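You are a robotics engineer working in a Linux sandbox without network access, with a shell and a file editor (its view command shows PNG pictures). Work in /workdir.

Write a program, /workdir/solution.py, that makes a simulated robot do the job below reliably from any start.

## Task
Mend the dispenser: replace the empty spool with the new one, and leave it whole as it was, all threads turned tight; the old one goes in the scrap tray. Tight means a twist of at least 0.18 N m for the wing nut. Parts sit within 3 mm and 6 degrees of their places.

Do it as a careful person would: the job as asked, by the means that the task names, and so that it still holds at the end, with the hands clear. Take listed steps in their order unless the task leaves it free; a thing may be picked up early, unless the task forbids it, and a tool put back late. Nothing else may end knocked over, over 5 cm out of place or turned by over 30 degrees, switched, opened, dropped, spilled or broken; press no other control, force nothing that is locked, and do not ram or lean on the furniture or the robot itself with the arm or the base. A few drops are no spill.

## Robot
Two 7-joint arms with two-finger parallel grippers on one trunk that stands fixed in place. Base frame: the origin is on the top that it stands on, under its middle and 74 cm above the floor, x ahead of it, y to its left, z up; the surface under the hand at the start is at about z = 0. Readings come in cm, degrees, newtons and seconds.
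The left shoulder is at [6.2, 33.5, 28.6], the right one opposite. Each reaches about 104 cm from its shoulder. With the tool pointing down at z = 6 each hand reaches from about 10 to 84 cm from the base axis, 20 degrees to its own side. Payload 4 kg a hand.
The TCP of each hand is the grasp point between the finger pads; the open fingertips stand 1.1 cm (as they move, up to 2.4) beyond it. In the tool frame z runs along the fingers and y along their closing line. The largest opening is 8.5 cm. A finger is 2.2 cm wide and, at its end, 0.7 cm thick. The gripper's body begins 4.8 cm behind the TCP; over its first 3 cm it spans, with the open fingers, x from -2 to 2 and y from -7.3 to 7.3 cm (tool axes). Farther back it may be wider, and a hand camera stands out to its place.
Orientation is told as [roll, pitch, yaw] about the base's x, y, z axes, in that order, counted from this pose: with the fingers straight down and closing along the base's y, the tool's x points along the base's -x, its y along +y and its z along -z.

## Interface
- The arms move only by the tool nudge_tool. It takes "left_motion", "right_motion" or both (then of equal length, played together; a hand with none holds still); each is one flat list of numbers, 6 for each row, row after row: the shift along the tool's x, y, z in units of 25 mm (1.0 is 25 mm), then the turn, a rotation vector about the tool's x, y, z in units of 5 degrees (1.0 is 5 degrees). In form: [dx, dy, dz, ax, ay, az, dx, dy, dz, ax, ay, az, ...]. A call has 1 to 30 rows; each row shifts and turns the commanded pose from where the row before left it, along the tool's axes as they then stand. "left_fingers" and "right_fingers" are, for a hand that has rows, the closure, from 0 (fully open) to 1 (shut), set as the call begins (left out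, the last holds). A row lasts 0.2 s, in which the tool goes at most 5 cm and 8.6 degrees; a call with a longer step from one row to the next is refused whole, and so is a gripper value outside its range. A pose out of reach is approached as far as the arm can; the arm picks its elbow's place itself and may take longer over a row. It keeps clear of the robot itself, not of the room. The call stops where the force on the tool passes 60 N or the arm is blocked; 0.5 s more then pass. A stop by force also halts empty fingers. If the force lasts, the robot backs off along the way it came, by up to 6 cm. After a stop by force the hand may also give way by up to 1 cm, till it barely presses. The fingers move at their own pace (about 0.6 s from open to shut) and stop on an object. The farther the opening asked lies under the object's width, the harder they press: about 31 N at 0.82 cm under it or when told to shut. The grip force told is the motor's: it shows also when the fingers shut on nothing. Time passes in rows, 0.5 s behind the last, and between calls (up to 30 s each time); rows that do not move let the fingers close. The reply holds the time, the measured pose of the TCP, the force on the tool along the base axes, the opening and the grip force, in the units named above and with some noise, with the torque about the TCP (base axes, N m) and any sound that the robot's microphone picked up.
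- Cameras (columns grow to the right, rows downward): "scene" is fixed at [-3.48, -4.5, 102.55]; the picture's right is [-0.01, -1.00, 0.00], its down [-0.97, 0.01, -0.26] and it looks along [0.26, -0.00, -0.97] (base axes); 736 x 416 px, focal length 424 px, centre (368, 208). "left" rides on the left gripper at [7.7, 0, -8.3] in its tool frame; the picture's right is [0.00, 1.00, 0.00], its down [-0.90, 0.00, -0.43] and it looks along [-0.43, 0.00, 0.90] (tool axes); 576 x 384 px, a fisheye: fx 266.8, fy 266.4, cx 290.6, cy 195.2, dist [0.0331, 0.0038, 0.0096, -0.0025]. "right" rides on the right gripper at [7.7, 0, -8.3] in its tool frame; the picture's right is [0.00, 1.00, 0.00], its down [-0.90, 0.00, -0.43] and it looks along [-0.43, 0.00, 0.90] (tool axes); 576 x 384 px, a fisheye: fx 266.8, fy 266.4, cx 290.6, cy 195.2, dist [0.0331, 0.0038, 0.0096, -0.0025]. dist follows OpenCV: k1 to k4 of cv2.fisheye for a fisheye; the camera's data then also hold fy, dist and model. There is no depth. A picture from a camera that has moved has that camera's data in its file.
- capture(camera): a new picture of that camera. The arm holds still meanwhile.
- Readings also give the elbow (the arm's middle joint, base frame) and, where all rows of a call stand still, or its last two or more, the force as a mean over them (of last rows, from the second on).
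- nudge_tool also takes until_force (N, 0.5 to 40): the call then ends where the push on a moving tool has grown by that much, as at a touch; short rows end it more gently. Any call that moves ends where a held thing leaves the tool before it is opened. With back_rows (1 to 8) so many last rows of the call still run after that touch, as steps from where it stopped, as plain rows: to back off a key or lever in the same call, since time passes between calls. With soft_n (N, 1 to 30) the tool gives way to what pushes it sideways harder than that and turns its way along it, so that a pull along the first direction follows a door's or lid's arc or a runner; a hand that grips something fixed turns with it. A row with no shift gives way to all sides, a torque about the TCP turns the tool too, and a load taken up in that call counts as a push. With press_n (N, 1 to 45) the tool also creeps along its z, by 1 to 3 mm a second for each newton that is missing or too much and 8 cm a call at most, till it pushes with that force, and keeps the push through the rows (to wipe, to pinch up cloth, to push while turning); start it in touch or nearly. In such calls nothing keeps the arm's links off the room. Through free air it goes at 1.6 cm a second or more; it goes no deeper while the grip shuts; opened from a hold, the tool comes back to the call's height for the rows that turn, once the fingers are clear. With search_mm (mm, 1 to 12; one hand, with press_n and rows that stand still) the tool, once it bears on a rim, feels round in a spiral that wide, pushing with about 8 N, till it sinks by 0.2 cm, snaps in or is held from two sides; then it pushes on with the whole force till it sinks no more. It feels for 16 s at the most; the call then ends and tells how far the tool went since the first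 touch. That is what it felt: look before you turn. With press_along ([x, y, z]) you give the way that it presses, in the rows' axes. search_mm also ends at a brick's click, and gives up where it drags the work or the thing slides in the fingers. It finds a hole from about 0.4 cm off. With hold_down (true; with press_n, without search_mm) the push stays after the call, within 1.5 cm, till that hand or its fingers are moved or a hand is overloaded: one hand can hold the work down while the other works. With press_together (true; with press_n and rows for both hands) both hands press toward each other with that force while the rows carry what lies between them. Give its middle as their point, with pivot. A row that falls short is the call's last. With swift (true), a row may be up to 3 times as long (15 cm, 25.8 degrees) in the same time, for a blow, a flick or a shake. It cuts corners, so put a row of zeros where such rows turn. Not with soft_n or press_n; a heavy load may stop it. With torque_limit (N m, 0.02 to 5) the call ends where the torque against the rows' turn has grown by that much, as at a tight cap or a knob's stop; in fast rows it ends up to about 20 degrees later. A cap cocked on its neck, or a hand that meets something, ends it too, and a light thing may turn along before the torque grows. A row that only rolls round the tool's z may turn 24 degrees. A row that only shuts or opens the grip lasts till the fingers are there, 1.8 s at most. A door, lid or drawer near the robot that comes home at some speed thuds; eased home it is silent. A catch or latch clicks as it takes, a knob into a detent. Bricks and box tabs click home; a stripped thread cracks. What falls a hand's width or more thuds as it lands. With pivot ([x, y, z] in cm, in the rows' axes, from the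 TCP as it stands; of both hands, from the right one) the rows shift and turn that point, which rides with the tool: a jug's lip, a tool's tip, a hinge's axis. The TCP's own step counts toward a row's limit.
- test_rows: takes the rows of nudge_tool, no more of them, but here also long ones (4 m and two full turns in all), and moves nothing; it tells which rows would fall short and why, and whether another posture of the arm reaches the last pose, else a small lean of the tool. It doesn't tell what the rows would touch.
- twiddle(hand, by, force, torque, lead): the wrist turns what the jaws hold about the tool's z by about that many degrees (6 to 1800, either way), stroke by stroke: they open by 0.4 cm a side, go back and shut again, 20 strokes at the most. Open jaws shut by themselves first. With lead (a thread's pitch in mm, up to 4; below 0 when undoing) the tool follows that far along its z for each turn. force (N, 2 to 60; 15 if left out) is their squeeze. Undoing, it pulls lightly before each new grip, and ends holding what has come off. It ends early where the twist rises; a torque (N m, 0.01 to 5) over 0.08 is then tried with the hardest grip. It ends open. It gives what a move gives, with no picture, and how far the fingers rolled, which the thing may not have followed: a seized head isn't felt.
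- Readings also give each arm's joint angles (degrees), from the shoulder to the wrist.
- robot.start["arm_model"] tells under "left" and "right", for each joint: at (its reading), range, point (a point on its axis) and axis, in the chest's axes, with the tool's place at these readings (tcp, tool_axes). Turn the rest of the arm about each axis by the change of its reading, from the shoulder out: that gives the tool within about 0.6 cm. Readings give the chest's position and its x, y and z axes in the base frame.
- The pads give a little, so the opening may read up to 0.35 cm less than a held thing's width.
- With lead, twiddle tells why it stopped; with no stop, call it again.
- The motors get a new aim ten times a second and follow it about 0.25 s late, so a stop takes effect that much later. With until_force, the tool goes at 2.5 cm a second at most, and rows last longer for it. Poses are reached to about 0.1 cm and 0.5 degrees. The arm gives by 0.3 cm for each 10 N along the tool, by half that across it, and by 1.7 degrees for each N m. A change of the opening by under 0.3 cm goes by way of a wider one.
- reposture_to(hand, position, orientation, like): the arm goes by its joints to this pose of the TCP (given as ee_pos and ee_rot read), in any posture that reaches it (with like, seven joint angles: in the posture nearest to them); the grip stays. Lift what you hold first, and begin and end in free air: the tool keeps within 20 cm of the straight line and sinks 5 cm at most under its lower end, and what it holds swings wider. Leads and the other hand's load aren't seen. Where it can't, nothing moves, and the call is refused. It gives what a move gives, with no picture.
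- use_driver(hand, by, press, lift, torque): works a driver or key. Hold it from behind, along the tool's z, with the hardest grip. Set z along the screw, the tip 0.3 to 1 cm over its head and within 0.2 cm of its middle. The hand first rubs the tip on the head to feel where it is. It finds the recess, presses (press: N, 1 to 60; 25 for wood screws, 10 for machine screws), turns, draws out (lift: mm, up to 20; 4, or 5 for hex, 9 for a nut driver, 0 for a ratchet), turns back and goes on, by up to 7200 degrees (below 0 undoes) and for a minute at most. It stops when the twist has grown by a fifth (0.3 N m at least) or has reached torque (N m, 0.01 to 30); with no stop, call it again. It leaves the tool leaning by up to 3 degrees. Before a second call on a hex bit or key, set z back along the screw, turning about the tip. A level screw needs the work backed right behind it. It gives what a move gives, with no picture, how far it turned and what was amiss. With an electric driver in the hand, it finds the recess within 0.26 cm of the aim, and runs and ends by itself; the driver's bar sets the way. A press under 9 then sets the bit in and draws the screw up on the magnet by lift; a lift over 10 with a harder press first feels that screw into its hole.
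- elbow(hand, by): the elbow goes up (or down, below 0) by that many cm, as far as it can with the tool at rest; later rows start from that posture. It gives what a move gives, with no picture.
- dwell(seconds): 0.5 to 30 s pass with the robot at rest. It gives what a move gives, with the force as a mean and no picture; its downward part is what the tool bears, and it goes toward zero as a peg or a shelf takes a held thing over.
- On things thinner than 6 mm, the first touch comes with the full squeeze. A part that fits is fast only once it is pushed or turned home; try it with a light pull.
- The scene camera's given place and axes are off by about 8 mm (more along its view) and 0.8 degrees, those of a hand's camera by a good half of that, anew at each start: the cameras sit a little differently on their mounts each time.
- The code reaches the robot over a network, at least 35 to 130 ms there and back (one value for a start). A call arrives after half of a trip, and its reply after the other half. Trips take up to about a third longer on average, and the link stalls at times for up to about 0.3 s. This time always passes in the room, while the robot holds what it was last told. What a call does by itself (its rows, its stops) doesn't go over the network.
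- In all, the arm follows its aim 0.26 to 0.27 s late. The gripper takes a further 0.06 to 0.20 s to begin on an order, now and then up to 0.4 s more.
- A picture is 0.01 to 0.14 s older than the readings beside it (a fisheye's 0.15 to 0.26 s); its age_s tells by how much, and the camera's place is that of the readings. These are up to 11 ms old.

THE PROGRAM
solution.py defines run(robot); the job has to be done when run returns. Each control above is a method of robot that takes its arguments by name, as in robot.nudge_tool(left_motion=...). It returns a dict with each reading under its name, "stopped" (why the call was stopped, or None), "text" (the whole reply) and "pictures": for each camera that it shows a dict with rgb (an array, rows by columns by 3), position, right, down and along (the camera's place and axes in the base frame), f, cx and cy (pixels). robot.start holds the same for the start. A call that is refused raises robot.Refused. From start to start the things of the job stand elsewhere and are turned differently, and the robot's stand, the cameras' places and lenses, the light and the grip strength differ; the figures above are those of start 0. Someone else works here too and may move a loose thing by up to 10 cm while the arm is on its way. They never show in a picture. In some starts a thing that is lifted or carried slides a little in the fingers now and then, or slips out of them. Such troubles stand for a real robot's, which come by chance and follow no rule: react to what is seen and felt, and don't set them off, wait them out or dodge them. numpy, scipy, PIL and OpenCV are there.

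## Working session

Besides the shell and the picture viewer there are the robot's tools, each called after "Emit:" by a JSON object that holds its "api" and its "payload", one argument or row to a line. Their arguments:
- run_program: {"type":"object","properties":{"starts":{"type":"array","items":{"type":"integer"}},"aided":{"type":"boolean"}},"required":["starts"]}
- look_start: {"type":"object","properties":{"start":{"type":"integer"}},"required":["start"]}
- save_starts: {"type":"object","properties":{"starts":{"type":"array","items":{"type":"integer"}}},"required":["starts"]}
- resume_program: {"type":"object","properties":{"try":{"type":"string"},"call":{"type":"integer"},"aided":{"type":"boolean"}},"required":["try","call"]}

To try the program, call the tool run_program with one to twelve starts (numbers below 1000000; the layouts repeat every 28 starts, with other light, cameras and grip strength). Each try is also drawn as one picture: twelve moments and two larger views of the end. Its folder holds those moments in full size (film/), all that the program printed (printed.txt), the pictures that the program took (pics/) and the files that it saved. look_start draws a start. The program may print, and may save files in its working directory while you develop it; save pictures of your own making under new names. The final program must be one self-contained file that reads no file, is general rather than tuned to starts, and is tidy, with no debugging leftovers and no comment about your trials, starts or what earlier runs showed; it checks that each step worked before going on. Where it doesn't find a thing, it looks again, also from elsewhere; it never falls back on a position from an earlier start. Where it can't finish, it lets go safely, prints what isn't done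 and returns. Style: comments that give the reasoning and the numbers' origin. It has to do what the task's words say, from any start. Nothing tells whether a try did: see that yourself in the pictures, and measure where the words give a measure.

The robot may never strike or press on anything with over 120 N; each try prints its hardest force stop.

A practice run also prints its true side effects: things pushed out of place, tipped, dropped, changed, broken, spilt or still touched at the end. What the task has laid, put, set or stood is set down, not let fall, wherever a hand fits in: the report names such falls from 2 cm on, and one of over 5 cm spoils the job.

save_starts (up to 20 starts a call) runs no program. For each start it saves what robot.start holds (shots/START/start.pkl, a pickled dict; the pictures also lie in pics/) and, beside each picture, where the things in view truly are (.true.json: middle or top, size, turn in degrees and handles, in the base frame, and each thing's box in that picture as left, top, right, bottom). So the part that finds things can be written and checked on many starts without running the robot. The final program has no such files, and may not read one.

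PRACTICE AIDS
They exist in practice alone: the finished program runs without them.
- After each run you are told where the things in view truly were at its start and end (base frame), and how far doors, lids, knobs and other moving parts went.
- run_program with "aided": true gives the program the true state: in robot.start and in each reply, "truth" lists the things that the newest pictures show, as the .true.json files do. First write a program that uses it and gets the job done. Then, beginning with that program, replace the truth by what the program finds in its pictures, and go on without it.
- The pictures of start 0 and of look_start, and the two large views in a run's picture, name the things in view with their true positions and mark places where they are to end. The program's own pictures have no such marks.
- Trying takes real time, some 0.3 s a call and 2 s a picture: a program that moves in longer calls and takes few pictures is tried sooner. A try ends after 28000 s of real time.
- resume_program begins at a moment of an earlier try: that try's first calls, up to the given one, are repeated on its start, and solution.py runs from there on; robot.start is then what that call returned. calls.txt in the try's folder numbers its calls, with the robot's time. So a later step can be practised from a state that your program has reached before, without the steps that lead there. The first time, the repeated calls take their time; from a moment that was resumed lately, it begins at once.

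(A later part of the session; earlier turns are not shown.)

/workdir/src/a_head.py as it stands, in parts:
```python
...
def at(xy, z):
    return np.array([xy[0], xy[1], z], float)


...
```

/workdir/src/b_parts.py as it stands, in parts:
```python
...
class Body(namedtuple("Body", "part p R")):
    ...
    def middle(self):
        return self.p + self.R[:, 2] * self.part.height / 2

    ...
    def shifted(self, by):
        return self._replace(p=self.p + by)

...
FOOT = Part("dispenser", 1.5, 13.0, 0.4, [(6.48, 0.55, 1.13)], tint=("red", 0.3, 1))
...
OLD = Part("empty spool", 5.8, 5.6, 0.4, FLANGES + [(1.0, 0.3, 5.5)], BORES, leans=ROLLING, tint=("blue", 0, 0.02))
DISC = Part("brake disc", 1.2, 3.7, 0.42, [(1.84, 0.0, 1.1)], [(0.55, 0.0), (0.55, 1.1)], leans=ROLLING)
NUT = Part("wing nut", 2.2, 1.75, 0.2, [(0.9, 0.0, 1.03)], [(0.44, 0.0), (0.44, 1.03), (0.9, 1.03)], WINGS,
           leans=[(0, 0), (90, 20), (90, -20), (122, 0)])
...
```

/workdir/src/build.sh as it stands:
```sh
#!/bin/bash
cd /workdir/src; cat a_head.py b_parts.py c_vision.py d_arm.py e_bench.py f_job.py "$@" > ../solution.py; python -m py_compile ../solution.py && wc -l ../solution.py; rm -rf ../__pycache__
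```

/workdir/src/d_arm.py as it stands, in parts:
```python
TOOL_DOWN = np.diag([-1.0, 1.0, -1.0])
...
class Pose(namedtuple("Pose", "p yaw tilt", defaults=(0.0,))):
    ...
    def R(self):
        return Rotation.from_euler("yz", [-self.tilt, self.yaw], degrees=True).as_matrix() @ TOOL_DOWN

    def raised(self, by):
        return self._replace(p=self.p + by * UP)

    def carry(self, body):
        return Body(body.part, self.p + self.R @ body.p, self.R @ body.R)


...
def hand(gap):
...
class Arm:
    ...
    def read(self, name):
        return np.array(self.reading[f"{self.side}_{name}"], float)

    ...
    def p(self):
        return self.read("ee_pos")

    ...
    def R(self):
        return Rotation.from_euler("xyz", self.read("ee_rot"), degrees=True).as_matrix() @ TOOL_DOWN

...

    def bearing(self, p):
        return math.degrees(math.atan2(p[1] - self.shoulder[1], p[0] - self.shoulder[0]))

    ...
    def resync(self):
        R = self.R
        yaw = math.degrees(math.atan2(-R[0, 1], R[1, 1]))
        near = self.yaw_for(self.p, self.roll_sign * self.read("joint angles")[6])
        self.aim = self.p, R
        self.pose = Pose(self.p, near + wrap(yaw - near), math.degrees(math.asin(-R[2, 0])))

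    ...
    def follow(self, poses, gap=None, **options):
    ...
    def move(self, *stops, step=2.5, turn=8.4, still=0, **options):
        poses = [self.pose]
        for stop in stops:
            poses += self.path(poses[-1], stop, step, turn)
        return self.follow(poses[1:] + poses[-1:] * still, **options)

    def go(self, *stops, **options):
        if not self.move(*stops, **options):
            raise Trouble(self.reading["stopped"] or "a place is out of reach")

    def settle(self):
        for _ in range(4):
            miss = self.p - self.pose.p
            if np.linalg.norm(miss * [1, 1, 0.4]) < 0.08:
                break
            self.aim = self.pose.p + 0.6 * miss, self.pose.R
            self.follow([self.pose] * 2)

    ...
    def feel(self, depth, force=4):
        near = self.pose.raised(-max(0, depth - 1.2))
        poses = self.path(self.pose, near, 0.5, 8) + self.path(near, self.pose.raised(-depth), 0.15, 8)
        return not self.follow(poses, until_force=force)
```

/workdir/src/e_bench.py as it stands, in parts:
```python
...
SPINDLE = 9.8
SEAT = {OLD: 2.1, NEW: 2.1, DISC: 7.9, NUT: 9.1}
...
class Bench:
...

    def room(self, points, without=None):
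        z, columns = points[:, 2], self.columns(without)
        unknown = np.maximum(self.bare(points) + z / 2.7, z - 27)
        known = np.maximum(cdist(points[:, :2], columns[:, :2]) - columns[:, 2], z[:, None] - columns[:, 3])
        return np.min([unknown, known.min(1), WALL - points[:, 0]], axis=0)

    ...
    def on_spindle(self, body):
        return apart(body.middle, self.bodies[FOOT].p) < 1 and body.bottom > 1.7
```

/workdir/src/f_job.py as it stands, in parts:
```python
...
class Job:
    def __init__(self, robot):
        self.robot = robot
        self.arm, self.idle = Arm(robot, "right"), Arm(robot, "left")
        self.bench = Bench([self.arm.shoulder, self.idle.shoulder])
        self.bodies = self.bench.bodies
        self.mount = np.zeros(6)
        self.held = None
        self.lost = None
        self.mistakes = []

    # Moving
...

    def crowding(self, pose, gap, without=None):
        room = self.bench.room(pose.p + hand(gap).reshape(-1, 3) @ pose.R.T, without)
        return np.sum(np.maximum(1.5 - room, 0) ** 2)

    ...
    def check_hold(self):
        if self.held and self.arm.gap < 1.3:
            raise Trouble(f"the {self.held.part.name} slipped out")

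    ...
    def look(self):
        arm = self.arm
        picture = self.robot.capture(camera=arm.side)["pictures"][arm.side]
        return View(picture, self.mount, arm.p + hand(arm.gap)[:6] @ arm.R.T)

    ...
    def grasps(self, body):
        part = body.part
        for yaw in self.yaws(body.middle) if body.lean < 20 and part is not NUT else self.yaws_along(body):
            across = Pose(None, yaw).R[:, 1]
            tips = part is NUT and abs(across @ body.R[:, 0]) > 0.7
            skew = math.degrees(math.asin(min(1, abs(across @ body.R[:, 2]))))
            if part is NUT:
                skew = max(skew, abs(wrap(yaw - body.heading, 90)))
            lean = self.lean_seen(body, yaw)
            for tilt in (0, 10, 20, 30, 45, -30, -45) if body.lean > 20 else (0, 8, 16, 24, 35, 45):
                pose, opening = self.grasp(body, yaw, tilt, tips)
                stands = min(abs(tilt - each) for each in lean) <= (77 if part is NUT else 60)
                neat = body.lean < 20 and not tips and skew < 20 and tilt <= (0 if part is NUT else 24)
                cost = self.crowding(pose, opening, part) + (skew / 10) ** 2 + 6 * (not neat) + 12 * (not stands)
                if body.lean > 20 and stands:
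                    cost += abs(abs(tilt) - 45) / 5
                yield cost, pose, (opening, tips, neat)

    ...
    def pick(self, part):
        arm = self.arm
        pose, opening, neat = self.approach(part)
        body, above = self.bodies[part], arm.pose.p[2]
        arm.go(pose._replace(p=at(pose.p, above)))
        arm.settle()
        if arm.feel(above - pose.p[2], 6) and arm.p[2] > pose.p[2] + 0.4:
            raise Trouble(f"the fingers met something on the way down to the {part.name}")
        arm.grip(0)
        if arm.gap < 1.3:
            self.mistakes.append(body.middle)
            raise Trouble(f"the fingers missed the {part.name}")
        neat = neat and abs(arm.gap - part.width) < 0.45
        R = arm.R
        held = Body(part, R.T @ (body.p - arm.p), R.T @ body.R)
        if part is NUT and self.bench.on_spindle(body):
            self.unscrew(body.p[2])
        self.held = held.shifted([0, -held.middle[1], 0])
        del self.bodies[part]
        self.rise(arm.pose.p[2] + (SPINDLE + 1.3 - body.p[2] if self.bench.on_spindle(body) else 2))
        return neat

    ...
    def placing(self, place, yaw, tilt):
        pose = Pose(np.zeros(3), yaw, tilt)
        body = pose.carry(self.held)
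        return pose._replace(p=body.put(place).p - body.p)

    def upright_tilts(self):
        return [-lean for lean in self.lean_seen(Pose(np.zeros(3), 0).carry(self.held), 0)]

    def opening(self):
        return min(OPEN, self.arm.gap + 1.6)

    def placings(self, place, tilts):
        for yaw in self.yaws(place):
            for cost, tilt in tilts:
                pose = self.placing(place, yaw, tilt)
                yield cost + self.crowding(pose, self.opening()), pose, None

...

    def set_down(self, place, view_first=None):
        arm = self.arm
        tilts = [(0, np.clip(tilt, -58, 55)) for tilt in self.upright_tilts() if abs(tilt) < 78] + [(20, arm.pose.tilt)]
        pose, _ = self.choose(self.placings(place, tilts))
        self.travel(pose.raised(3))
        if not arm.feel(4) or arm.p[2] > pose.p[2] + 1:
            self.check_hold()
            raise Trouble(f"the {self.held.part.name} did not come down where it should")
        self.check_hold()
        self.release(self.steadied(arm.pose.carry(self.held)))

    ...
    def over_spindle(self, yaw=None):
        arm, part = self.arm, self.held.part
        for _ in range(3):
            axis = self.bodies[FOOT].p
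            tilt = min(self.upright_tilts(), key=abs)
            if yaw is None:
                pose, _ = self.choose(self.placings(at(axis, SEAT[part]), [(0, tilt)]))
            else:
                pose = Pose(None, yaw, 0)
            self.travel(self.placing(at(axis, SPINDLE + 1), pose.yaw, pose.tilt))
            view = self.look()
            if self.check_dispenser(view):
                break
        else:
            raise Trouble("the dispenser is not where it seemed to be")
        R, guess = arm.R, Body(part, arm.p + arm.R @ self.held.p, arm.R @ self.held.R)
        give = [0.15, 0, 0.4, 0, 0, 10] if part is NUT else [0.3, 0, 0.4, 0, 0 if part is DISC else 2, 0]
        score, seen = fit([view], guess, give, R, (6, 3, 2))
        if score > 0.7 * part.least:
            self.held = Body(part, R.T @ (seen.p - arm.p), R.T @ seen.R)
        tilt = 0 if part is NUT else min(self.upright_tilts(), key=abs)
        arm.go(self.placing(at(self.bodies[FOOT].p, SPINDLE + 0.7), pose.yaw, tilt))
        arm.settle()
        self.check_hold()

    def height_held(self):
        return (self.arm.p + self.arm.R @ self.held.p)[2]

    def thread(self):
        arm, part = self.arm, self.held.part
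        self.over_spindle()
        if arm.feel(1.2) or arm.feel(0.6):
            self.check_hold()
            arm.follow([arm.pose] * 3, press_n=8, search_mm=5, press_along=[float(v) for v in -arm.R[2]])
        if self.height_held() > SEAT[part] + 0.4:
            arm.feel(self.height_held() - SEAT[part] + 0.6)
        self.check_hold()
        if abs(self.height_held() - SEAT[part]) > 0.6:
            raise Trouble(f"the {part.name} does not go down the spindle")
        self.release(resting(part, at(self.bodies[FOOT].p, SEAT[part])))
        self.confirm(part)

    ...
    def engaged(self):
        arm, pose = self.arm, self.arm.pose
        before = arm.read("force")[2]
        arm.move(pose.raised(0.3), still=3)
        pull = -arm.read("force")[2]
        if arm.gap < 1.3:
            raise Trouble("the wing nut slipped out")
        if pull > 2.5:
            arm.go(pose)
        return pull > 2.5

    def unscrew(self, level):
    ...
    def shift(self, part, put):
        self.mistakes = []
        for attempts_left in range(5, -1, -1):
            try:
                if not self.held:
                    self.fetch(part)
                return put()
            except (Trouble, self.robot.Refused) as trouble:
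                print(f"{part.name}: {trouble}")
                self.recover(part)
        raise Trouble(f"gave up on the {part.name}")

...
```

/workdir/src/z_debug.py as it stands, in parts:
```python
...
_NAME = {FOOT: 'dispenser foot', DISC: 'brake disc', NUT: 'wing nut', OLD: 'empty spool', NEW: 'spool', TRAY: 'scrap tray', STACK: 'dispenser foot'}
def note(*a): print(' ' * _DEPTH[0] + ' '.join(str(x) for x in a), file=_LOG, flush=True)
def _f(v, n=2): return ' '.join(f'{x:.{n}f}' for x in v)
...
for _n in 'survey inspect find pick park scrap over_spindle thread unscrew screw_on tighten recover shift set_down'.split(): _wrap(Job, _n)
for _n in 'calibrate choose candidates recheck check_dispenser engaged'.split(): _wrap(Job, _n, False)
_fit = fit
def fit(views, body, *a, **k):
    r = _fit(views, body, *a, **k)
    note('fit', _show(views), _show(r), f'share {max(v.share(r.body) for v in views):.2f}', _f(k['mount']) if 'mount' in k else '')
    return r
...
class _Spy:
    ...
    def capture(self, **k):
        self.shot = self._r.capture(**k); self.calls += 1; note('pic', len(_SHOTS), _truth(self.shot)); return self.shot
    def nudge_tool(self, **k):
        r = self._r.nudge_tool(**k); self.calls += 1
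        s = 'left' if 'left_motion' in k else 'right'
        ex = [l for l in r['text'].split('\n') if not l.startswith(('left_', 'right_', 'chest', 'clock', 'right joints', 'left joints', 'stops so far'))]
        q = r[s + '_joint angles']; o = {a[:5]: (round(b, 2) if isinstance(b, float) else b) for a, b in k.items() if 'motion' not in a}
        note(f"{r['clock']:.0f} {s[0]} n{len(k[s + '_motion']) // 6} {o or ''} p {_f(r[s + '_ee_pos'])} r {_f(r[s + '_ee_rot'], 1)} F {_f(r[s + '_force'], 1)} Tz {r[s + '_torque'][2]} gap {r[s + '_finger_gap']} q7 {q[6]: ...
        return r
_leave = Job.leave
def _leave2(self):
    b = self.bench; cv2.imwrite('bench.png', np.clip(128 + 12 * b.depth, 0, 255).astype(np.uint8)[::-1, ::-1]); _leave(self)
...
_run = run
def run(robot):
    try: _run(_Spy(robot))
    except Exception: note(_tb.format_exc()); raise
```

View /tmp/m.png

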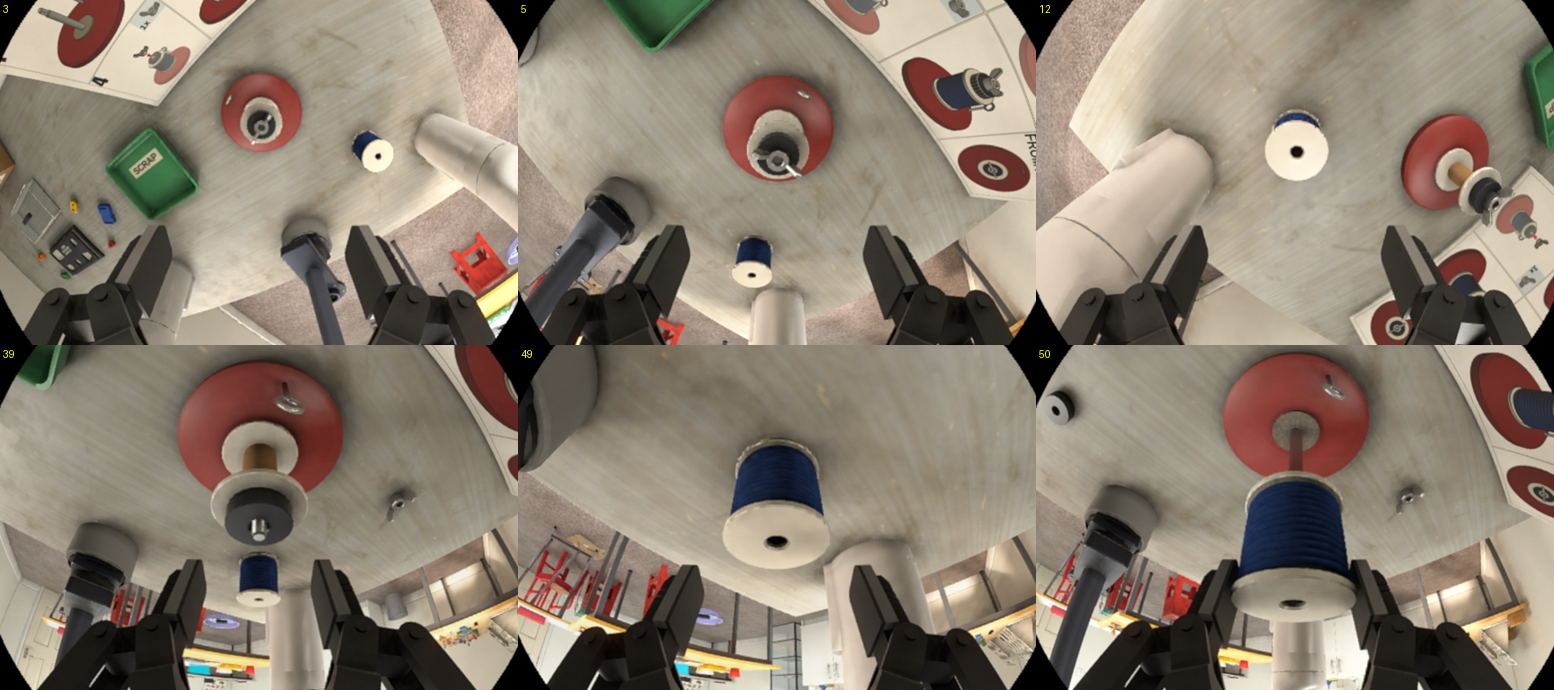

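```bash
cd /workdir; cat > src/z_exp.py <<'E'

def run(robot):
    robot = _Spy(robot)
    job = Job(robot); arm = job.arm
    home = arm.pose
    print(home)
    down = lambda: [float(v) for v in -arm.R[2]]
    def t(r=None):
        robot.capture(camera='right')
    for name, off, opt in [('search8', (0.15, 0.15), dict(press_n=8, search_mm=5)),
                           ('search8', (-0.25, -0.2), dict(press_n=8, search_mm=5)),
                           ('soft', (0.15, 0.15), dict(press_n=6, soft_n=2)),
                           ('softrows', (-0.15, 0.15), dict(soft_n=1.5)),
                           ('press', (0.15, -0.15), dict(press_n=8))]:
        note('====', name, off)
        try:
            start = home._replace(p=home.p + [off[0], off[1], -0.6])
            arm.go(start); arm.settle()
            if name == 'softrows':
                arm.move(start.raised(-8.3), step=0.4, **opt); arm.resync()
            else:
                for _ in range(2):
                    arm.follow([arm.pose] * (3 if 'search' in name else 30), press_along=down(), **opt)
            arm.move(arm.pose._replace(p=at(arm.pose.p, home.p[2])), step=0.8)
            arm.go(home)
        except Exception as e:
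            note('EXC', repr(e))
E
sed -i 's/\[:150\] for e in ex/[:_CUT] for e in ex/; s/^_LOG = /_CUT = 150; _LOG = /' src/z_debug.py; sed -i 's/^def run(robot):/_CUT = 400\ndef run(robot):/' src/z_exp.py; src/build.sh z_debug.py z_exp.py
```

```text
1196 ../solution.py
```

Emit:
{"api": "resume_program", "payload": {
  "try": "020_start0",
  "call": 234,
  "aided": true
}}

```text
start 0: the program ran to its end; ended at 724 s after 30 calls; force stops 0; side effects: full spool is still touched; picture: runs/021_start0/film.png
truly, at the start (base frame, cm): dispenser foot middle [26.6, -6.3, 4.9], turned -65.0 degrees; spool middle [12.0, -19.1, 2.9], turned -33.0 degrees; brake disc middle [26.6, -6.3, 8.5], turned -65.0 degrees; wing nut middle [26.6, -6.3, 10.2], turned -65.0 degrees; empty spool middle [26.6, -6.3, 5.0], turned -65.0 degrees; scrap tray top [28.5, 17.0, 0.4], turned -90.0 degrees; leaflet middle [51.1, -11.2, 13.3], turned -79.0 degrees; scrap tray middle [28.5, 17.0, 1.3], turned -90.0 degrees; strap buckle middle [28.0, 34.5, 0.7], turned -30.0 degrees
truly, at the end (base frame, cm): dispenser foot middle [26.6, -6.3, 4.9], turned -65.0 degrees; spool middle [26.5, -6.4, 13.5], turned -29.0 degrees; brake disc middle [9.9, 13.7, 0.6], turned -43.0 degrees; wing nut middle [31.7, -21.5, 1.1], turned 23.0 degrees; empty spool middle [28.7, 17.2, 3.3], turned -52.0 degrees; scrap tray top [28.5, 17.0, 0.4], turned -90.0 degrees; leaflet middle [51.1, -11.2, 13.3], turned -79.0 degrees; scrap tray middle [28.5, 17.0, 1.3], turned -90.0 degrees; case lid middle [41.5, 58.0, 2.5], turned -88.0 degrees; sample case middle [25.5, 58.0, 1.1], turned -90.0 degrees; two-hole stopper middle [34.5, 41.5, 0.7], turned -55.0 degrees; ball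 stopper middle [21.5, 41.0, 1.1], turned -90.0 degrees; strap buckle middle [28.0, 34.5, 0.7], turned -30.0 degrees; stock carton middle [60.5, 60.0, 5.0], turned -93.0 degrees; wheel stopper middle [21.5, 74.5, 0.7], turned 60.0 degrees
Pose(p=array([26.68, -5.96, 16.82]), yaw=np.float64(-128.05948580693655), tilt=23.899999999999995)
```

```bash
cd /workdir; cat runs/021_start0/log.txt | cut -c1-520
```

```text
==== search8 (0.15, 0.15)
626 r n1  p 26.95 -5.82 16.17 r 0.1 -23.9 -128.1 F 0.1 0.5 -0.6 Tz 0.01 gap 5.51 q7 0 el 20 -15 64 S(26.7 -6.1 13.2 y-30 t0)
627 r n2  p 26.85 -5.81 16.17 r 0.1 -23.9 -128.1 F 0.9 0.5 -1.0 Tz 0.02 gap 5.51 q7 0 el 20 -16 64 S(26.6 -6.1 13.2 y-30 t0)
639 r n3 {'press': 8, 'searc': 5} p 26.82 -5.89 8.23 r 0.1 -23.9 -128.1 F -1.2 -0.9 -0.2 Tz 0.0 gap 5.51 q7 0 el 23 -12 61 S(26.6 -6.2 5.2 y-30 t0)
646 r n3 {'press': 8, 'searc': 5} p 26.83 -6.02 8.03 r -0.1 -23.6 -127.5 F -0.6 0.6 0.2 Tz -0.01 gap 5.51 q7 1 el 23 -12 61 F(26.6 -6.3 4.9 y-65 t0) S(26.6 -6.3 5.0 y-29 t0) the right tool went since the first touch: [-0.01, -0.13, 0.01] stopped in row 3 : it sank and bears again, or is held from two sides
649 r n11  p 26.84 -6.01 16.85 r -0.1 -23.5 -127.5 F 0.8 0.2 -0.3 Tz -0.01 gap 5.51 q7 0 el 20 -16 64 S(26.6 -6.3 13.8 y-29 t0)
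650 r n1  p 26.65 -5.93 16.85 r 0.2 -24.0 -128.2 F 0.9 1.6 -1.2 Tz -0.01 gap 5.51 q7 -0 el 20 -16 64 S(26.4 -6.3 13.8 y-30 t0)
==== search8 (-0.25, -0.2)
651 r n1  p 26.43 -6.16 16.12 r 0.2 -24.0 -128.1 F 0.3 -0.6 -0.4 Tz 0.0 gap 5.51 q7 -0 el 20 -16 64 S(26.2 -6.5 13.1 y-30 t0)
662 r n3 {'press': 8, 'searc': 5} p 26.74 -6.01 8.16 r 0.0 -23.8 -128.0 F 0.4 0.4 0.1 Tz -0.02 gap 5.51 q7 -0 el 23 -12 61 S(26.5 -6.3 5.1 y-29 t1) the right tool went since the first touch: [0.3, 0.13, -7.6]
670 r n3 {'press': 8, 'searc': 5} p 26.86 -5.99 8.02 r -0.2 -23.8 -127.8 F 0.6 -0.2 0.9 Tz -0.03 gap 5.47 q7 -0 el 23 -12 61 S(26.6 -6.3 5.0 y-29 t0) the right tool went since the first touch: [0.04, -0.1, 0.01] stopped in row 3 : it sank and bears again, or is held from two sides
672 r n11  p 26.88 -5.96 16.81 r -0.2 -23.7 -127.8 F -0.2 -0.4 -0.8 Tz 0.03 gap 5.47 q7 -0 el 20 -16 64 S(26.6 -6.3 13.8 y-29 t0)
673 r n1  p 26.72 -5.96 16.74 r -0.2 -23.8 -127.8 F 0.3 -0.6 -1.1 Tz -0.02 gap 5.47 q7 -1 el 20 -17 64 S(26.5 -6.3 13.7 y-29 t0)
==== soft (0.15, 0.15)
674 r n1  p 26.96 -5.82 16.15 r -0.2 -23.8 -127.8 F 0.2 -0.2 -0.3 Tz -0.01 gap 5.47 q7 -0 el 21 -16 64 S(26.7 -6.1 13.1 y-29 t0)
675 r n2  p 26.85 -5.83 16.16 r -0.2 -23.7 -127.8 F 0.3 0.3 -0.4 Tz 0.01 gap 5.47 q7 -1 el 20 -16 65 S(26.6 -6.1 13.1 y-29 t0)
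682 r n30 {'press': 6, 'soft_': 2} p 26.77 -5.85 9.97 r -0.2 -23.8 -127.8 F 0.5 -0.3 0.4 Tz -0.02 gap 5.47 q7 -1 el 23 -13 62 S(26.5 -6.2 7.0 y-29 t1)
688 r n30 {'press': 6, 'soft_': 2} p 26.81 -5.88 8.02 r 0.1 -24.1 -127.9 F -0.2 -2.9 5.9 Tz -0.02 gap 5.47 q7 -1 el 23 -12 61 S(26.5 -6.2 5.0 y-29 t1)
691 r n11  p 26.75 -5.97 16.65 r 0.1 -24.1 -127.9 F 0.5 0.0 -0.2 Tz -0.01 gap 5.47 q7 -1 el 20 -16 64 S(26.5 -6.3 13.7 y-29 t1)
692 r n1  p 26.68 -5.97 16.66 r -0.2 -23.7 -128.3 F 0.7 0.1 -0.5 Tz 0.04 gap 5.47 q7 -1 el 20 -17 64 S(26.4 -6.3 13.7 y-30 t0)
==== softrows (-0.15, 0.15)
693 r n1  p 26.45 -5.88 16.04 r -0.2 -23.7 -128.3 F -0.5 -0.1 -0.1 Tz 0.02 gap 5.47 q7 -2 el 20 -16 64 S(26.2 -6.2 13.0 y-29 t0)
694 r n2  p 26.47 -5.77 16.13 r -0.2 -23.7 -128.3 F -0.2 0.2 -1.3 Tz -0.03 gap 5.47 q7 -2 el 20 -16 64 S(26.2 -6.1 13.1 y-29 t0)
695 r n2  p 26.57 -5.88 16.21 r -0.2 -23.7 -128.3 F -0.7 -0.5 -0.9 Tz 0.01 gap 5.47 q7 -2 el 20 -16 64 S(26.3 -6.2 13.2 y-29 t0)
696 r n2  p 26.56 -5.88 16.20 r -0.2 -23.7 -128.3 F 0.5 -0.3 -0.4 Tz 0.0 gap 5.47 q7 -2 el 20 -16 64 
701 r n21 {'soft_': 1.5} p 26.83 -5.91 8.02 r 0.4 -23.6 -128.5 F 0.2 -0.7 3.2 Tz -0.01 gap 5.47 q7 -2 el 23 -12 61 S(26.6 -6.2 5.0 y-29 t0)
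704 r n11  p 26.77 -5.92 16.70 r 0.0 -23.7 -128.4 F -0.5 0.2 -0.9 Tz 0.0 gap 5.47 q7 -2 el 20 -17 65 S(26.5 -6.2 13.7 y-29 t0)
705 r n1  p 26.65 -5.92 16.66 r 0.0 -23.7 -127.8 F -0.7 0.3 0.0 Tz -0.02 gap 5.47 q7 -2 el 20 -16 65 S(26.4 -6.2 13.7 y-29 t0)
==== press (0.15, -0.15)
706 r n1  p 26.76 -6.07 16.12 r 0.0 -23.8 -127.9 F -1.1 -0.4 -0.1 Tz 0.02 gap 5.47 q7 -2 el 21 -16 64 S(26.5 -6.4 13.1 y-29 t0)
707 r n2  p 26.86 -6.18 16.20 r 0.0 -23.7 -127.9 F -0.9 0.3 -0.5 Tz 0.01 gap 5.47 q7 -1 el 21 -16 64 S(26.6 -6.5 13.2 y-29 t0)
713 r n30 {'press': 8} p 26.80 -6.04 9.09 r -0.1 -23.7 -127.9 F -0.6 3.1 0.5 Tz 0.0 gap 5.47 q7 -2 el 23 -13 61 S(26.6 -6.3 6.1 y-29 t1)
720 r n30 {'press': 8} p 26.85 -6.02 8.04 r -0.1 -23.7 -127.9 F -1.0 4.6 7.4 Tz 0.01 gap 5.47 q7 -2 el 24 -13 61 S(26.6 -6.3 5.0 y-29 t1)
723 r n11  p 26.83 -6.13 16.54 r 0.3 -24.0 -128.0 F -0.5 -0.4 -1.1 Tz 0.02 gap 5.47 q7 -2 el 21 -17 65 S(26.6 -6.4 13.5 y-29 t1)
724 r n1  p 26.72 -6.11 16.50 r 0.3 -24.0 -128.0 F 0.0 0.7 -1.2 Tz 0.0 gap 5.47 q7 -2 el 21 -16 65 S(26.5 -6.4 13.5 y-29 t1)
```

```bash
cd /workdir; python - <<'E'
import re
def sub(f, a, b, n=1):
    s = open(f).read(); assert s.count(a) >= 1, (f, a); open(f, 'w').write(s.replace(a, b) if n == 0 else s.replace(a, b, n))
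f='src/e_bench.py'
sub(f, '''    def room(self, points, without=None):
        z, columns = points[:, 2], self.columns(without)
''', '''    def room(self, points, without=None, above=0.0):
        z, columns = points[:, 2], self.columns(without)
        columns = columns[columns[:, 3] > above + 0.1]
''')
f='src/f_job.py'
sub(f, '''    def crowding(self, pose, gap, without=None):
        room = self.bench.room(pose.p + hand(gap).reshape(-1, 3) @ pose.R.T, without)
''', '''    def crowding(self, pose, gap, body):
        room = self.bench.room(pose.p + hand(gap).reshape(-1, 3) @ pose.R.T, body.part, body.bottom)
''')
sub(f, "cost = self.crowding(pose, opening, part) +", "cost = self.crowding(pose, opening, body) +")
sub(f, "yield cost + self.crowding(pose, self.opening()), pose, None", "yield cost + self.crowding(pose, self.opening(), pose.carry(self.held)), pose, None")
sub(f, "def set_down(self, place, view_first=None):", "def set_down(self, place):")
sub(f, '''        R = arm.R
        held = Body(part, R.T @ (body.p - arm.p), R.T @ body.R)
        if part is NUT and self.bench.on_spindle(body):
            self.unscrew(body.p[2])
        self.held = held.shifted([0, -held.middle[1], 0])
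''', '''        held = arm.takes(body)
        held = held.shifted([0, -held.middle[1], 0])
        if part is NUT and self.bench.on_spindle(body):
            self.unscrew(body.p[2])
        elif part is not OLD:
            self.sighted = self.in_hand(self.look(), held)
        self.held = held
''')
sub(f, '''        R, guess = arm.R, Body(part, arm.p + arm.R @ self.held.p, arm.R @ self.held.R)
        give = [0.15, 0, 0.4, 0, 0, 10] if part is NUT else [0.3, 0, 0.4, 0, 0 if part is DISC else 2, 0]
        score, seen = fit([view], guess, give, R, (6, 3, 2))
        if score > 0.7 * part.least:
            self.held = Body(part, R.T @ (seen.p - arm.p), R.T @ seen.R)
        tilt = 0 if part is NUT else min(self.upright_tilts(), key=abs)
        arm.go(self.placing(at(self.bodies[FOOT].p, SPINDLE + 0.7), pose.yaw, tilt))
        arm.settle()
        self.check_hold()
''', '''        if self.sighted and (now := self.in_hand(view, self.sighted)):
            self.held, self.sighted = self.held.shifted(now.p - self.sighted.p), now
        arm.go(self.placing(at(self.bodies[FOOT].p, SPINDLE + 0.6), pose.yaw, pose.tilt))
        arm.settle()
        self.check_hold()

    def in_hand(self, view, held):
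        arm = self.arm
        score, seen = fit([view], arm.carries(held), [0.3, 0, 0.3, 0, 0, 10 * (held.part is NUT)], arm.R, (8, 4, 2))
        return arm.takes(seen) if score > 0.7 * held.part.least else None
''')
sub(f, "return (self.arm.p + self.arm.R @ self.held.p)[2]", "return self.arm.carries(self.held).p[2]")
sub(f, '''        if arm.feel(1.2) or arm.feel(0.6):
            self.check_hold()
            arm.follow([arm.pose] * 3, press_n=8, search_mm=5, press_along=[float(v) for v in -arm.R[2]])
        if self.height_held() > SEAT[part] + 0.4:
            arm.feel(self.height_held() - SEAT[part] + 0.6)
        self.check_hold()
        if abs(self.height_held() - SEAT[part]) > 0.6:
''', '''        for _ in range(2):
            if self.height_held() > SEAT[part] + 0.9:
                arm.follow([arm.pose] * 3, press_n=8, search_mm=5, press_along=[float(v) for v in -arm.R[2]])
                self.check_hold()
        if not arm.feel(1.2) or abs(self.height_held() - SEAT[part]) > 0.9:
            self.check_hold()
''')
sub(f, "        self.held = None\n        self.lost = None\n", "        self.held = None\n        self.sighted = None\n        self.lost = None\n")
sub(f, "        before = arm.read(\"force\")[2]\n", "")
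sub(f, "for attempts_left in range(5, -1, -1):", "for _ in range(6):")
f='src/d_arm.py'
sub(f, '''    def bearing(self, p):''', '''    def carries(self, held):
        return Body(held.part, self.p + self.R @ held.p, self.R @ held.R)

    def takes(self, body):
        return Body(body.part, self.R.T @ (body.p - self.p), self.R.T @ body.R)

    def bearing(self, p):''')
f='src/z_debug.py'
sub(f, "for _n in 'calibrate choose candidates recheck check_dispenser engaged'.split()", "for _n in 'calibrate choose candidates recheck check_dispenser engaged in_hand'.split()")
sub(f, '''        note(f"{r['clock']:.0f}''', '''        j = _JOB[0]; tt = _TRUTH.get(_NAME.get(j.held.part)) if j and j.held and s == 'right' else None
        if tt:
            R = Rotation.from_euler("xyz", r['right_ee_rot'], degrees=True).as_matrix() @ TOOL_DOWN
            ex.insert(0, 'dH[' + _f(R.T @ (np.array(tt['centre']) - r['right_ee_pos']) - j.held.middle, 2) + ']')
        note(f"{r['clock']:.0f}''')
sub(f, "_leave = Job.leave\n", "_JOB = [None]; _init = Job.__init__\ndef _init2(self, robot): _init(self, robot); _JOB[0] = self\nJob.__init__ = _init2\n_leave = Job.leave\n")
E
grep -n "NUT = Part" src/b_parts.py; sed -i 's/Part("wing nut", 2.2, 1.75, 0.2,/Part("wing nut", 2.2, 1.75, 0.33,/' src/b_parts.py; src/build.sh z_debug.py
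```

```text
74:NUT = Part("wing nut", 2.2, 1.75, 0.2, [(0.9, 0.0, 1.03)], [(0.44, 0.0), (0.44, 1.03), (0.9, 1.03)], WINGS,
1184 ../solution.py
```

Emit:
{"api": "run_program", "payload": {
  "starts": [0,1,2,3,5,26],
  "aided": true
}}

```text
start 0: the program ran to its end; ended at 540 s after 251 calls; force stops 0; side effects: none; picture: runs/022_start0/film.png
truly, at the start (base frame, cm): dispenser foot middle [26.6, -6.3, 4.9], turned -65.0 degrees; spool middle [12.0, -19.1, 2.9], turned -33.0 degrees; brake disc middle [26.6, -6.3, 8.5], turned -65.0 degrees; wing nut middle [26.6, -6.3, 10.2], turned -65.0 degrees; empty spool middle [26.6, -6.3, 5.0], turned -65.0 degrees; scrap tray top [28.5, 17.0, 0.4], turned -90.0 degrees; leaflet middle [51.1, -11.2, 13.3], turned -79.0 degrees; scrap tray middle [28.5, 17.0, 1.3], turned -90.0 degrees; strap buckle middle [28.0, 34.5, 0.7], turned -30.0 degrees
truly, at the end (base frame, cm): dispenser foot middle [26.6, -6.3, 4.9], turned -65.0 degrees; spool middle [26.6, -6.2, 5.0], turned -48.0 degrees; brake disc middle [26.5, -6.3, 8.5], turned -64.0 degrees; wing nut middle [26.6, -6.3, 10.2], turned -15.0 degrees; empty spool middle [28.6, 17.3, 3.3], turned -51.0 degrees; scrap tray top [28.5, 17.0, 0.4], turned -90.0 degrees; leaflet middle [51.1, -11.2, 13.3], turned -79.0 degrees; case lid middle [41.5, 58.0, 2.5], turned -88.0 degrees; scrap tray middle [28.5, 17.0, 1.3], turned -90.0 degrees; sample case middle [25.5, 58.0, 1.1], turned -90.0 degrees; two-hole stopper middle [34.5, 41.5, 0.7], turned -55.0 degrees; ball stopper middle [21.5, 41.0, 1.1], turned -90.0 degrees; strap buckle middle [28.0, 34.5, 0.7], turned -30.0 degrees; stock carton middle [60.5, 60.0, 5.0], turned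 -93.0 degrees; wheel stopper middle [21.5, 74.5, 0.7], turned 60.0 degrees
The dispenser is mended.

start 1: the program ran to its end; ended at 294 s after 131 calls; force stops 0; side effects: empty spool is still touched; picture: runs/022_start1/film.png
truly, at the start (base frame, cm): dispenser foot middle [27.3, -52.7, 4.9], turned -127.0 degrees; spool middle [7.9, -66.4, 2.9], turned 134.0 degrees; brake disc middle [27.3, -52.7, 8.5], turned -127.0 degrees; wing nut middle [27.3, -52.7, 10.2], turned -127.0 degrees; empty spool middle [27.3, -52.7, 5.0], turned -127.0 degrees; scrap tray top [23.5, -28.0, 0.4], turned -90.0 degrees; leaflet middle [48.7, -44.8, 13.3], turned -89.0 degrees; stock carton middle [55.5, 15.0, 5.0], turned -93.0 degrees; case lid middle [36.5, 13.0, 2.5], turned -88.0 degrees; two-hole stopper middle [29.5, -3.5, 0.7], turned -55.0 degrees
truly, at the end (base frame, cm): dispenser foot middle [27.3, -52.7, 4.9], turned -127.0 degrees; spool middle [7.9, -66.4, 2.9], turned 134.0 degrees; brake disc middle [36.3, -77.2, 0.6], turned -140.0 degrees; wing nut middle [21.7, -67.7, 1.1], turned -66.0 degrees; empty spool middle [23.7, -27.8, 26.9], turned -53.0 degrees; scrap tray top [23.5, -28.0, 0.4], turned -90.0 degrees; scrap tray middle [23.5, -28.0, 1.3], turned -90.0 degrees; strap buckle middle [23.0, -10.5, 0.7], turned -30.0 degrees; case lid middle [36.5, 13.0, 2.5], turned -88.0 degrees; leaflet middle [48.7, -44.8, 13.3], turned -89.0 degrees; ball stopper middle [16.5, -4.0, 1.1], turned -90.0 degrees; two-hole stopper middle [29.5, -3.5, 0.7], turned -55.0 degrees; sample case middle [20.5, 13.0, 1.1], turned -90.0 degrees; stock carton middle [55.5, 15.0, 5.0], turned -93.0 degrees; wheel stopper middle [16.5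, 29.5, 0.7], turned 60.0 degrees
empty spool: no pose of the hand reaches the place
empty spool: no pose of the hand reaches the place
empty spool: no pose of the hand reaches the place
empty spool: no pose of the hand reaches the place
empty spool: no pose of the hand reaches the place
empty spool: no pose of the hand reaches the place
Stopped: gave up on the empty spool. Not done: put the empty spool in the scrap tray; put the new spool on; put the brake disc back; screw the wing nut on and tighten it

start 2: the program ran to its end; ended at 539 s after 254 calls; force stops 0; side effects: none; picture: runs/022_start2/film.png
truly, at the start (base frame, cm): dispenser foot middle [27.1, 3.1, 4.9], turned -141.0 degrees; spool middle [41.8, -21.9, 2.9], turned -97.0 degrees; brake disc middle [27.1, 3.1, 8.5], turned -141.0 degrees; wing nut middle [27.1, 3.1, 10.2], turned -141.0 degrees; empty spool middle [27.1, 3.1, 5.0], turned -141.0 degrees; scrap tray top [33.5, 22.0, 0.4], turned -90.0 degrees; scrap tray middle [33.5, 22.0, 1.3], turned -90.0 degrees; leaflet middle [59.4, 7.5, 13.3], turned -98.0 degrees; strap buckle middle [33.0, 39.5, 0.7], turned -30.0 degrees; two-hole stopper middle [39.5, 46.5, 0.7], turned -55.0 degrees; ball stopper middle [26.5, 46.0, 1.1], turned -90.0 degrees
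truly, at the end (base frame, cm): dispenser foot middle [27.1, 3.1, 4.9], turned -141.0 degrees; spool middle [27.2, 3.1, 5.0], turned -35.0 degrees; brake disc middle [27.1, 3.0, 8.5], turned -141.0 degrees; wing nut middle [27.1, 3.1, 10.2], turned -9.0 degrees; empty spool middle [33.7, 22.2, 3.3], turned -156.0 degrees; scrap tray top [33.5, 22.0, 0.4], turned -90.0 degrees; scrap tray middle [33.5, 22.0, 1.3], turned -90.0 degrees; sample case middle [30.5, 63.0, 1.1], turned -90.0 degrees; leaflet middle [59.4, 7.5, 13.3], turned -98.0 degrees; ball stopper middle [26.5, 46.0, 1.1], turned -90.0 degrees; case lid middle [46.5, 63.0, 2.5], turned -88.0 degrees; two-hole stopper middle [39.5, 46.5, 0.7], turned -55.0 degrees; wheel stopper middle [26.5, 79.5, 0.7], turned 60.0 degrees; strap buckle middle [33.0, 39.5, 0.7], turned -30.0 degrees
The dispenser is mended.

start 3: the program ran to its end; ended at 816 s after 358 calls; force stops 0; side effects: none; picture: runs/022_start3/film.png
truly, at the start (base frame, cm): dispenser foot middle [22.9, -13.2, 4.9], turned -53.0 degrees; spool middle [40.0, -13.8, 2.9], turned -118.0 degrees; brake disc middle [22.9, -13.2, 8.5], turned -53.0 degrees; wing nut middle [22.9, -13.2, 10.2], turned -53.0 degrees; empty spool middle [22.9, -13.2, 5.0], turned -53.0 degrees; scrap tray top [33.5, 12.0, 0.4], turned -90.0 degrees; leaflet middle [56.2, -5.8, 13.3], turned -91.0 degrees; scrap tray middle [33.5, 12.0, 1.3], turned -90.0 degrees
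truly, at the end (base frame, cm): dispenser foot middle [22.9, -13.2, 4.9], turned 86.0 degrees; spool middle [22.9, -13.2, 5.0], turned -97.0 degrees; brake disc middle [22.9, -13.2, 8.5], turned 57.0 degrees; wing nut middle [22.9, -13.2, 10.2], turned 159.0 degrees; empty spool middle [33.8, 12.2, 3.3], turned 77.0 degrees; scrap tray top [33.5, 12.0, 0.4], turned -90.0 degrees; case lid middle [46.5, 53.0, 2.5], turned -88.0 degrees; sample case middle [30.5, 53.0, 1.1], turned -90.0 degrees; two-hole stopper middle [39.5, 36.5, 0.7], turned -55.0 degrees; leaflet middle [56.2, -5.8, 13.3], turned -91.0 degrees; scrap tray middle [33.5, 12.0, 1.3], turned -90.0 degrees; ball stopper middle [26.5, 36.0, 1.1], turned -90.0 degrees; strap buckle middle [33.0, 29.5, 0.7], turned -30.0 degrees; wheel stopper middle [26.5, 69.5, 0.7], turned 60.0 degrees; stock carton middle [65.5, 55.0, 5.0], turned -93.0 degrees
wing nut: the wing nut slipped out
wing nut: stopped in row 10 (right hand): the held thing left the tool; the commanded pose is now the measured one
The dispenser is mended.

start 5: the program ran to its end; ended at 289 s after 136 calls; force stops 0; side effects: empty spool is still touched; picture: runs/022_start5/film.png
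truly, at the start (base frame, cm): dispenser foot middle [23.3, -58.6, 4.9], turned -139.0 degrees; spool middle [18.3, -75.7, 2.9], turned 116.0 degrees; brake disc middle [23.3, -58.6, 8.5], turned -139.0 degrees; wing nut middle [23.3, -58.6, 10.2], turned -139.0 degrees; empty spool middle [23.3, -58.6, 5.0], turned -139.0 degrees; scrap tray top [23.5, -33.0, 0.4], turned -90.0 degrees; stock carton middle [55.5, 10.0, 5.0], turned -93.0 degrees; case lid middle [36.5, 8.0, 2.5], turned -88.0 degrees; two-hole stopper middle [29.5, -8.5, 0.7], turned -55.0 degrees; leaflet middle [46.6, -48.6, 13.3], turned -87.0 degrees; strap buckle middle [23.0, -15.5, 0.7], turned -30.0 degrees
truly, at the end (base frame, cm): dispenser foot middle [23.3, -58.6, 4.9], turned -139.0 degrees; spool middle [18.3, -75.7, 2.9], turned 116.0 degrees; brake disc middle [29.9, -76.7, 0.6], turned -144.0 degrees; wing nut middle [7.7, -61.4, 1.1], turned -88.0 degrees; empty spool middle [23.9, -32.7, 26.9], turned -76.0 degrees; scrap tray top [23.5, -33.0, 0.4], turned -90.0 degrees; scrap tray middle [23.5, -33.0, 1.3], turned -90.0 degrees; strap buckle middle [23.0, -15.5, 0.7], turned -30.0 degrees; leaflet middle [46.6, -48.6, 13.3], turned -87.0 degrees; case lid middle [36.5, 8.0, 2.5], turned -88.0 degrees; sample case middle [20.5, 8.0, 1.1], turned -90.0 degrees; ball stopper middle [16.5, -9.0, 1.1], turned -90.0 degrees; two-hole stopper middle [29.5, -8.5, 0.7], turned -55.0 degrees; wheel stopper middle [16.5, 24.5, 0.7], turned 60.0 degrees; stock carton middle [55.5, 10.0, 5.0], turned -93.0 degrees
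empty spool: no pose of the hand reaches the place
empty spool: no pose of the hand reaches the place
empty spool: no pose of the hand reaches the place
empty spool: no pose of the hand reaches the place
empty spool: no pose of the hand reaches the place
empty spool: no pose of the hand reaches the place
Stopped: gave up on the empty spool. Not done: put the empty spool in the scrap tray; put the new spool on; put the brake disc back; screw the wing nut on and tighten it

start 26: the program ran to its end; ended at 289 s after 138 calls; force stops 0; side effects: empty spool is still touched; picture: runs/022_start26/film.png
truly, at the start (base frame, cm): dispenser foot middle [28.9, -56.7, 4.9], turned -55.0 degrees; spool middle [11.5, -74.0, 2.9], turned 124.0 degrees; brake disc middle [28.9, -56.7, 8.5], turned -55.0 degrees; wing nut middle [28.9, -56.7, 10.2], turned -55.0 degrees; empty spool middle [28.9, -56.7, 5.0], turned -55.0 degrees; scrap tray top [28.5, -38.0, 0.4], turned -90.0 degrees; case lid middle [41.5, 3.0, 2.5], turned -88.0 degrees; stock carton middle [60.5, 5.0, 5.0], turned -93.0 degrees; two-hole stopper middle [34.5, -13.5, 0.7], turned -55.0 degrees; sample case middle [25.5, 3.0, 1.1], turned -90.0 degrees; strap buckle middle [28.0, -20.5, 0.7], turned -30.0 degrees; ball stopper middle [21.5, -14.0, 1.1], turned -90.0 degrees
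truly, at the end (base frame, cm): dispenser foot middle [28.9, -56.7, 4.9], turned -55.0 degrees; spool middle [11.5, -74.0, 2.9], turned 124.0 degrees; brake disc middle [23.4, -71.7, 0.6], turned -74.0 degrees; wing nut middle [13.0, -59.3, 1.1], turned 104.0 degrees; empty spool middle [28.2, -37.9, 26.8], turned -50.0 degrees; scrap tray top [28.5, -38.0, 0.4], turned -90.0 degrees; scrap tray middle [28.5, -38.0, 1.3], turned -90.0 degrees; leaflet middle [50.8, -50.4, 13.3], turned -88.0 degrees; strap buckle middle [28.0, -20.5, 0.7], turned -30.0 degrees; sample case middle [25.5, 3.0, 1.1], turned -90.0 degrees; case lid middle [41.5, 3.0, 2.5], turned -88.0 degrees; ball stopper middle [21.5, -14.0, 1.1], turned -90.0 degrees; two-hole stopper middle [34.5, -13.5, 0.7], turned -55.0 degrees; wheel stopper middle [21.5, 19.5, 0.7], turned 60.0 degrees
empty spool: no pose of the hand reaches the place
empty spool: no pose of the hand reaches the place
empty spool: no pose of the hand reaches the place
empty spool: no pose of the hand reaches the place
empty spool: no pose of the hand reaches the place
empty spool: no pose of the hand reaches the place
Stopped: gave up on the empty spool. Not done: put the empty spool in the scrap tray; put the new spool on; put the brake disc back; screw the wing nut on and tighten it
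```

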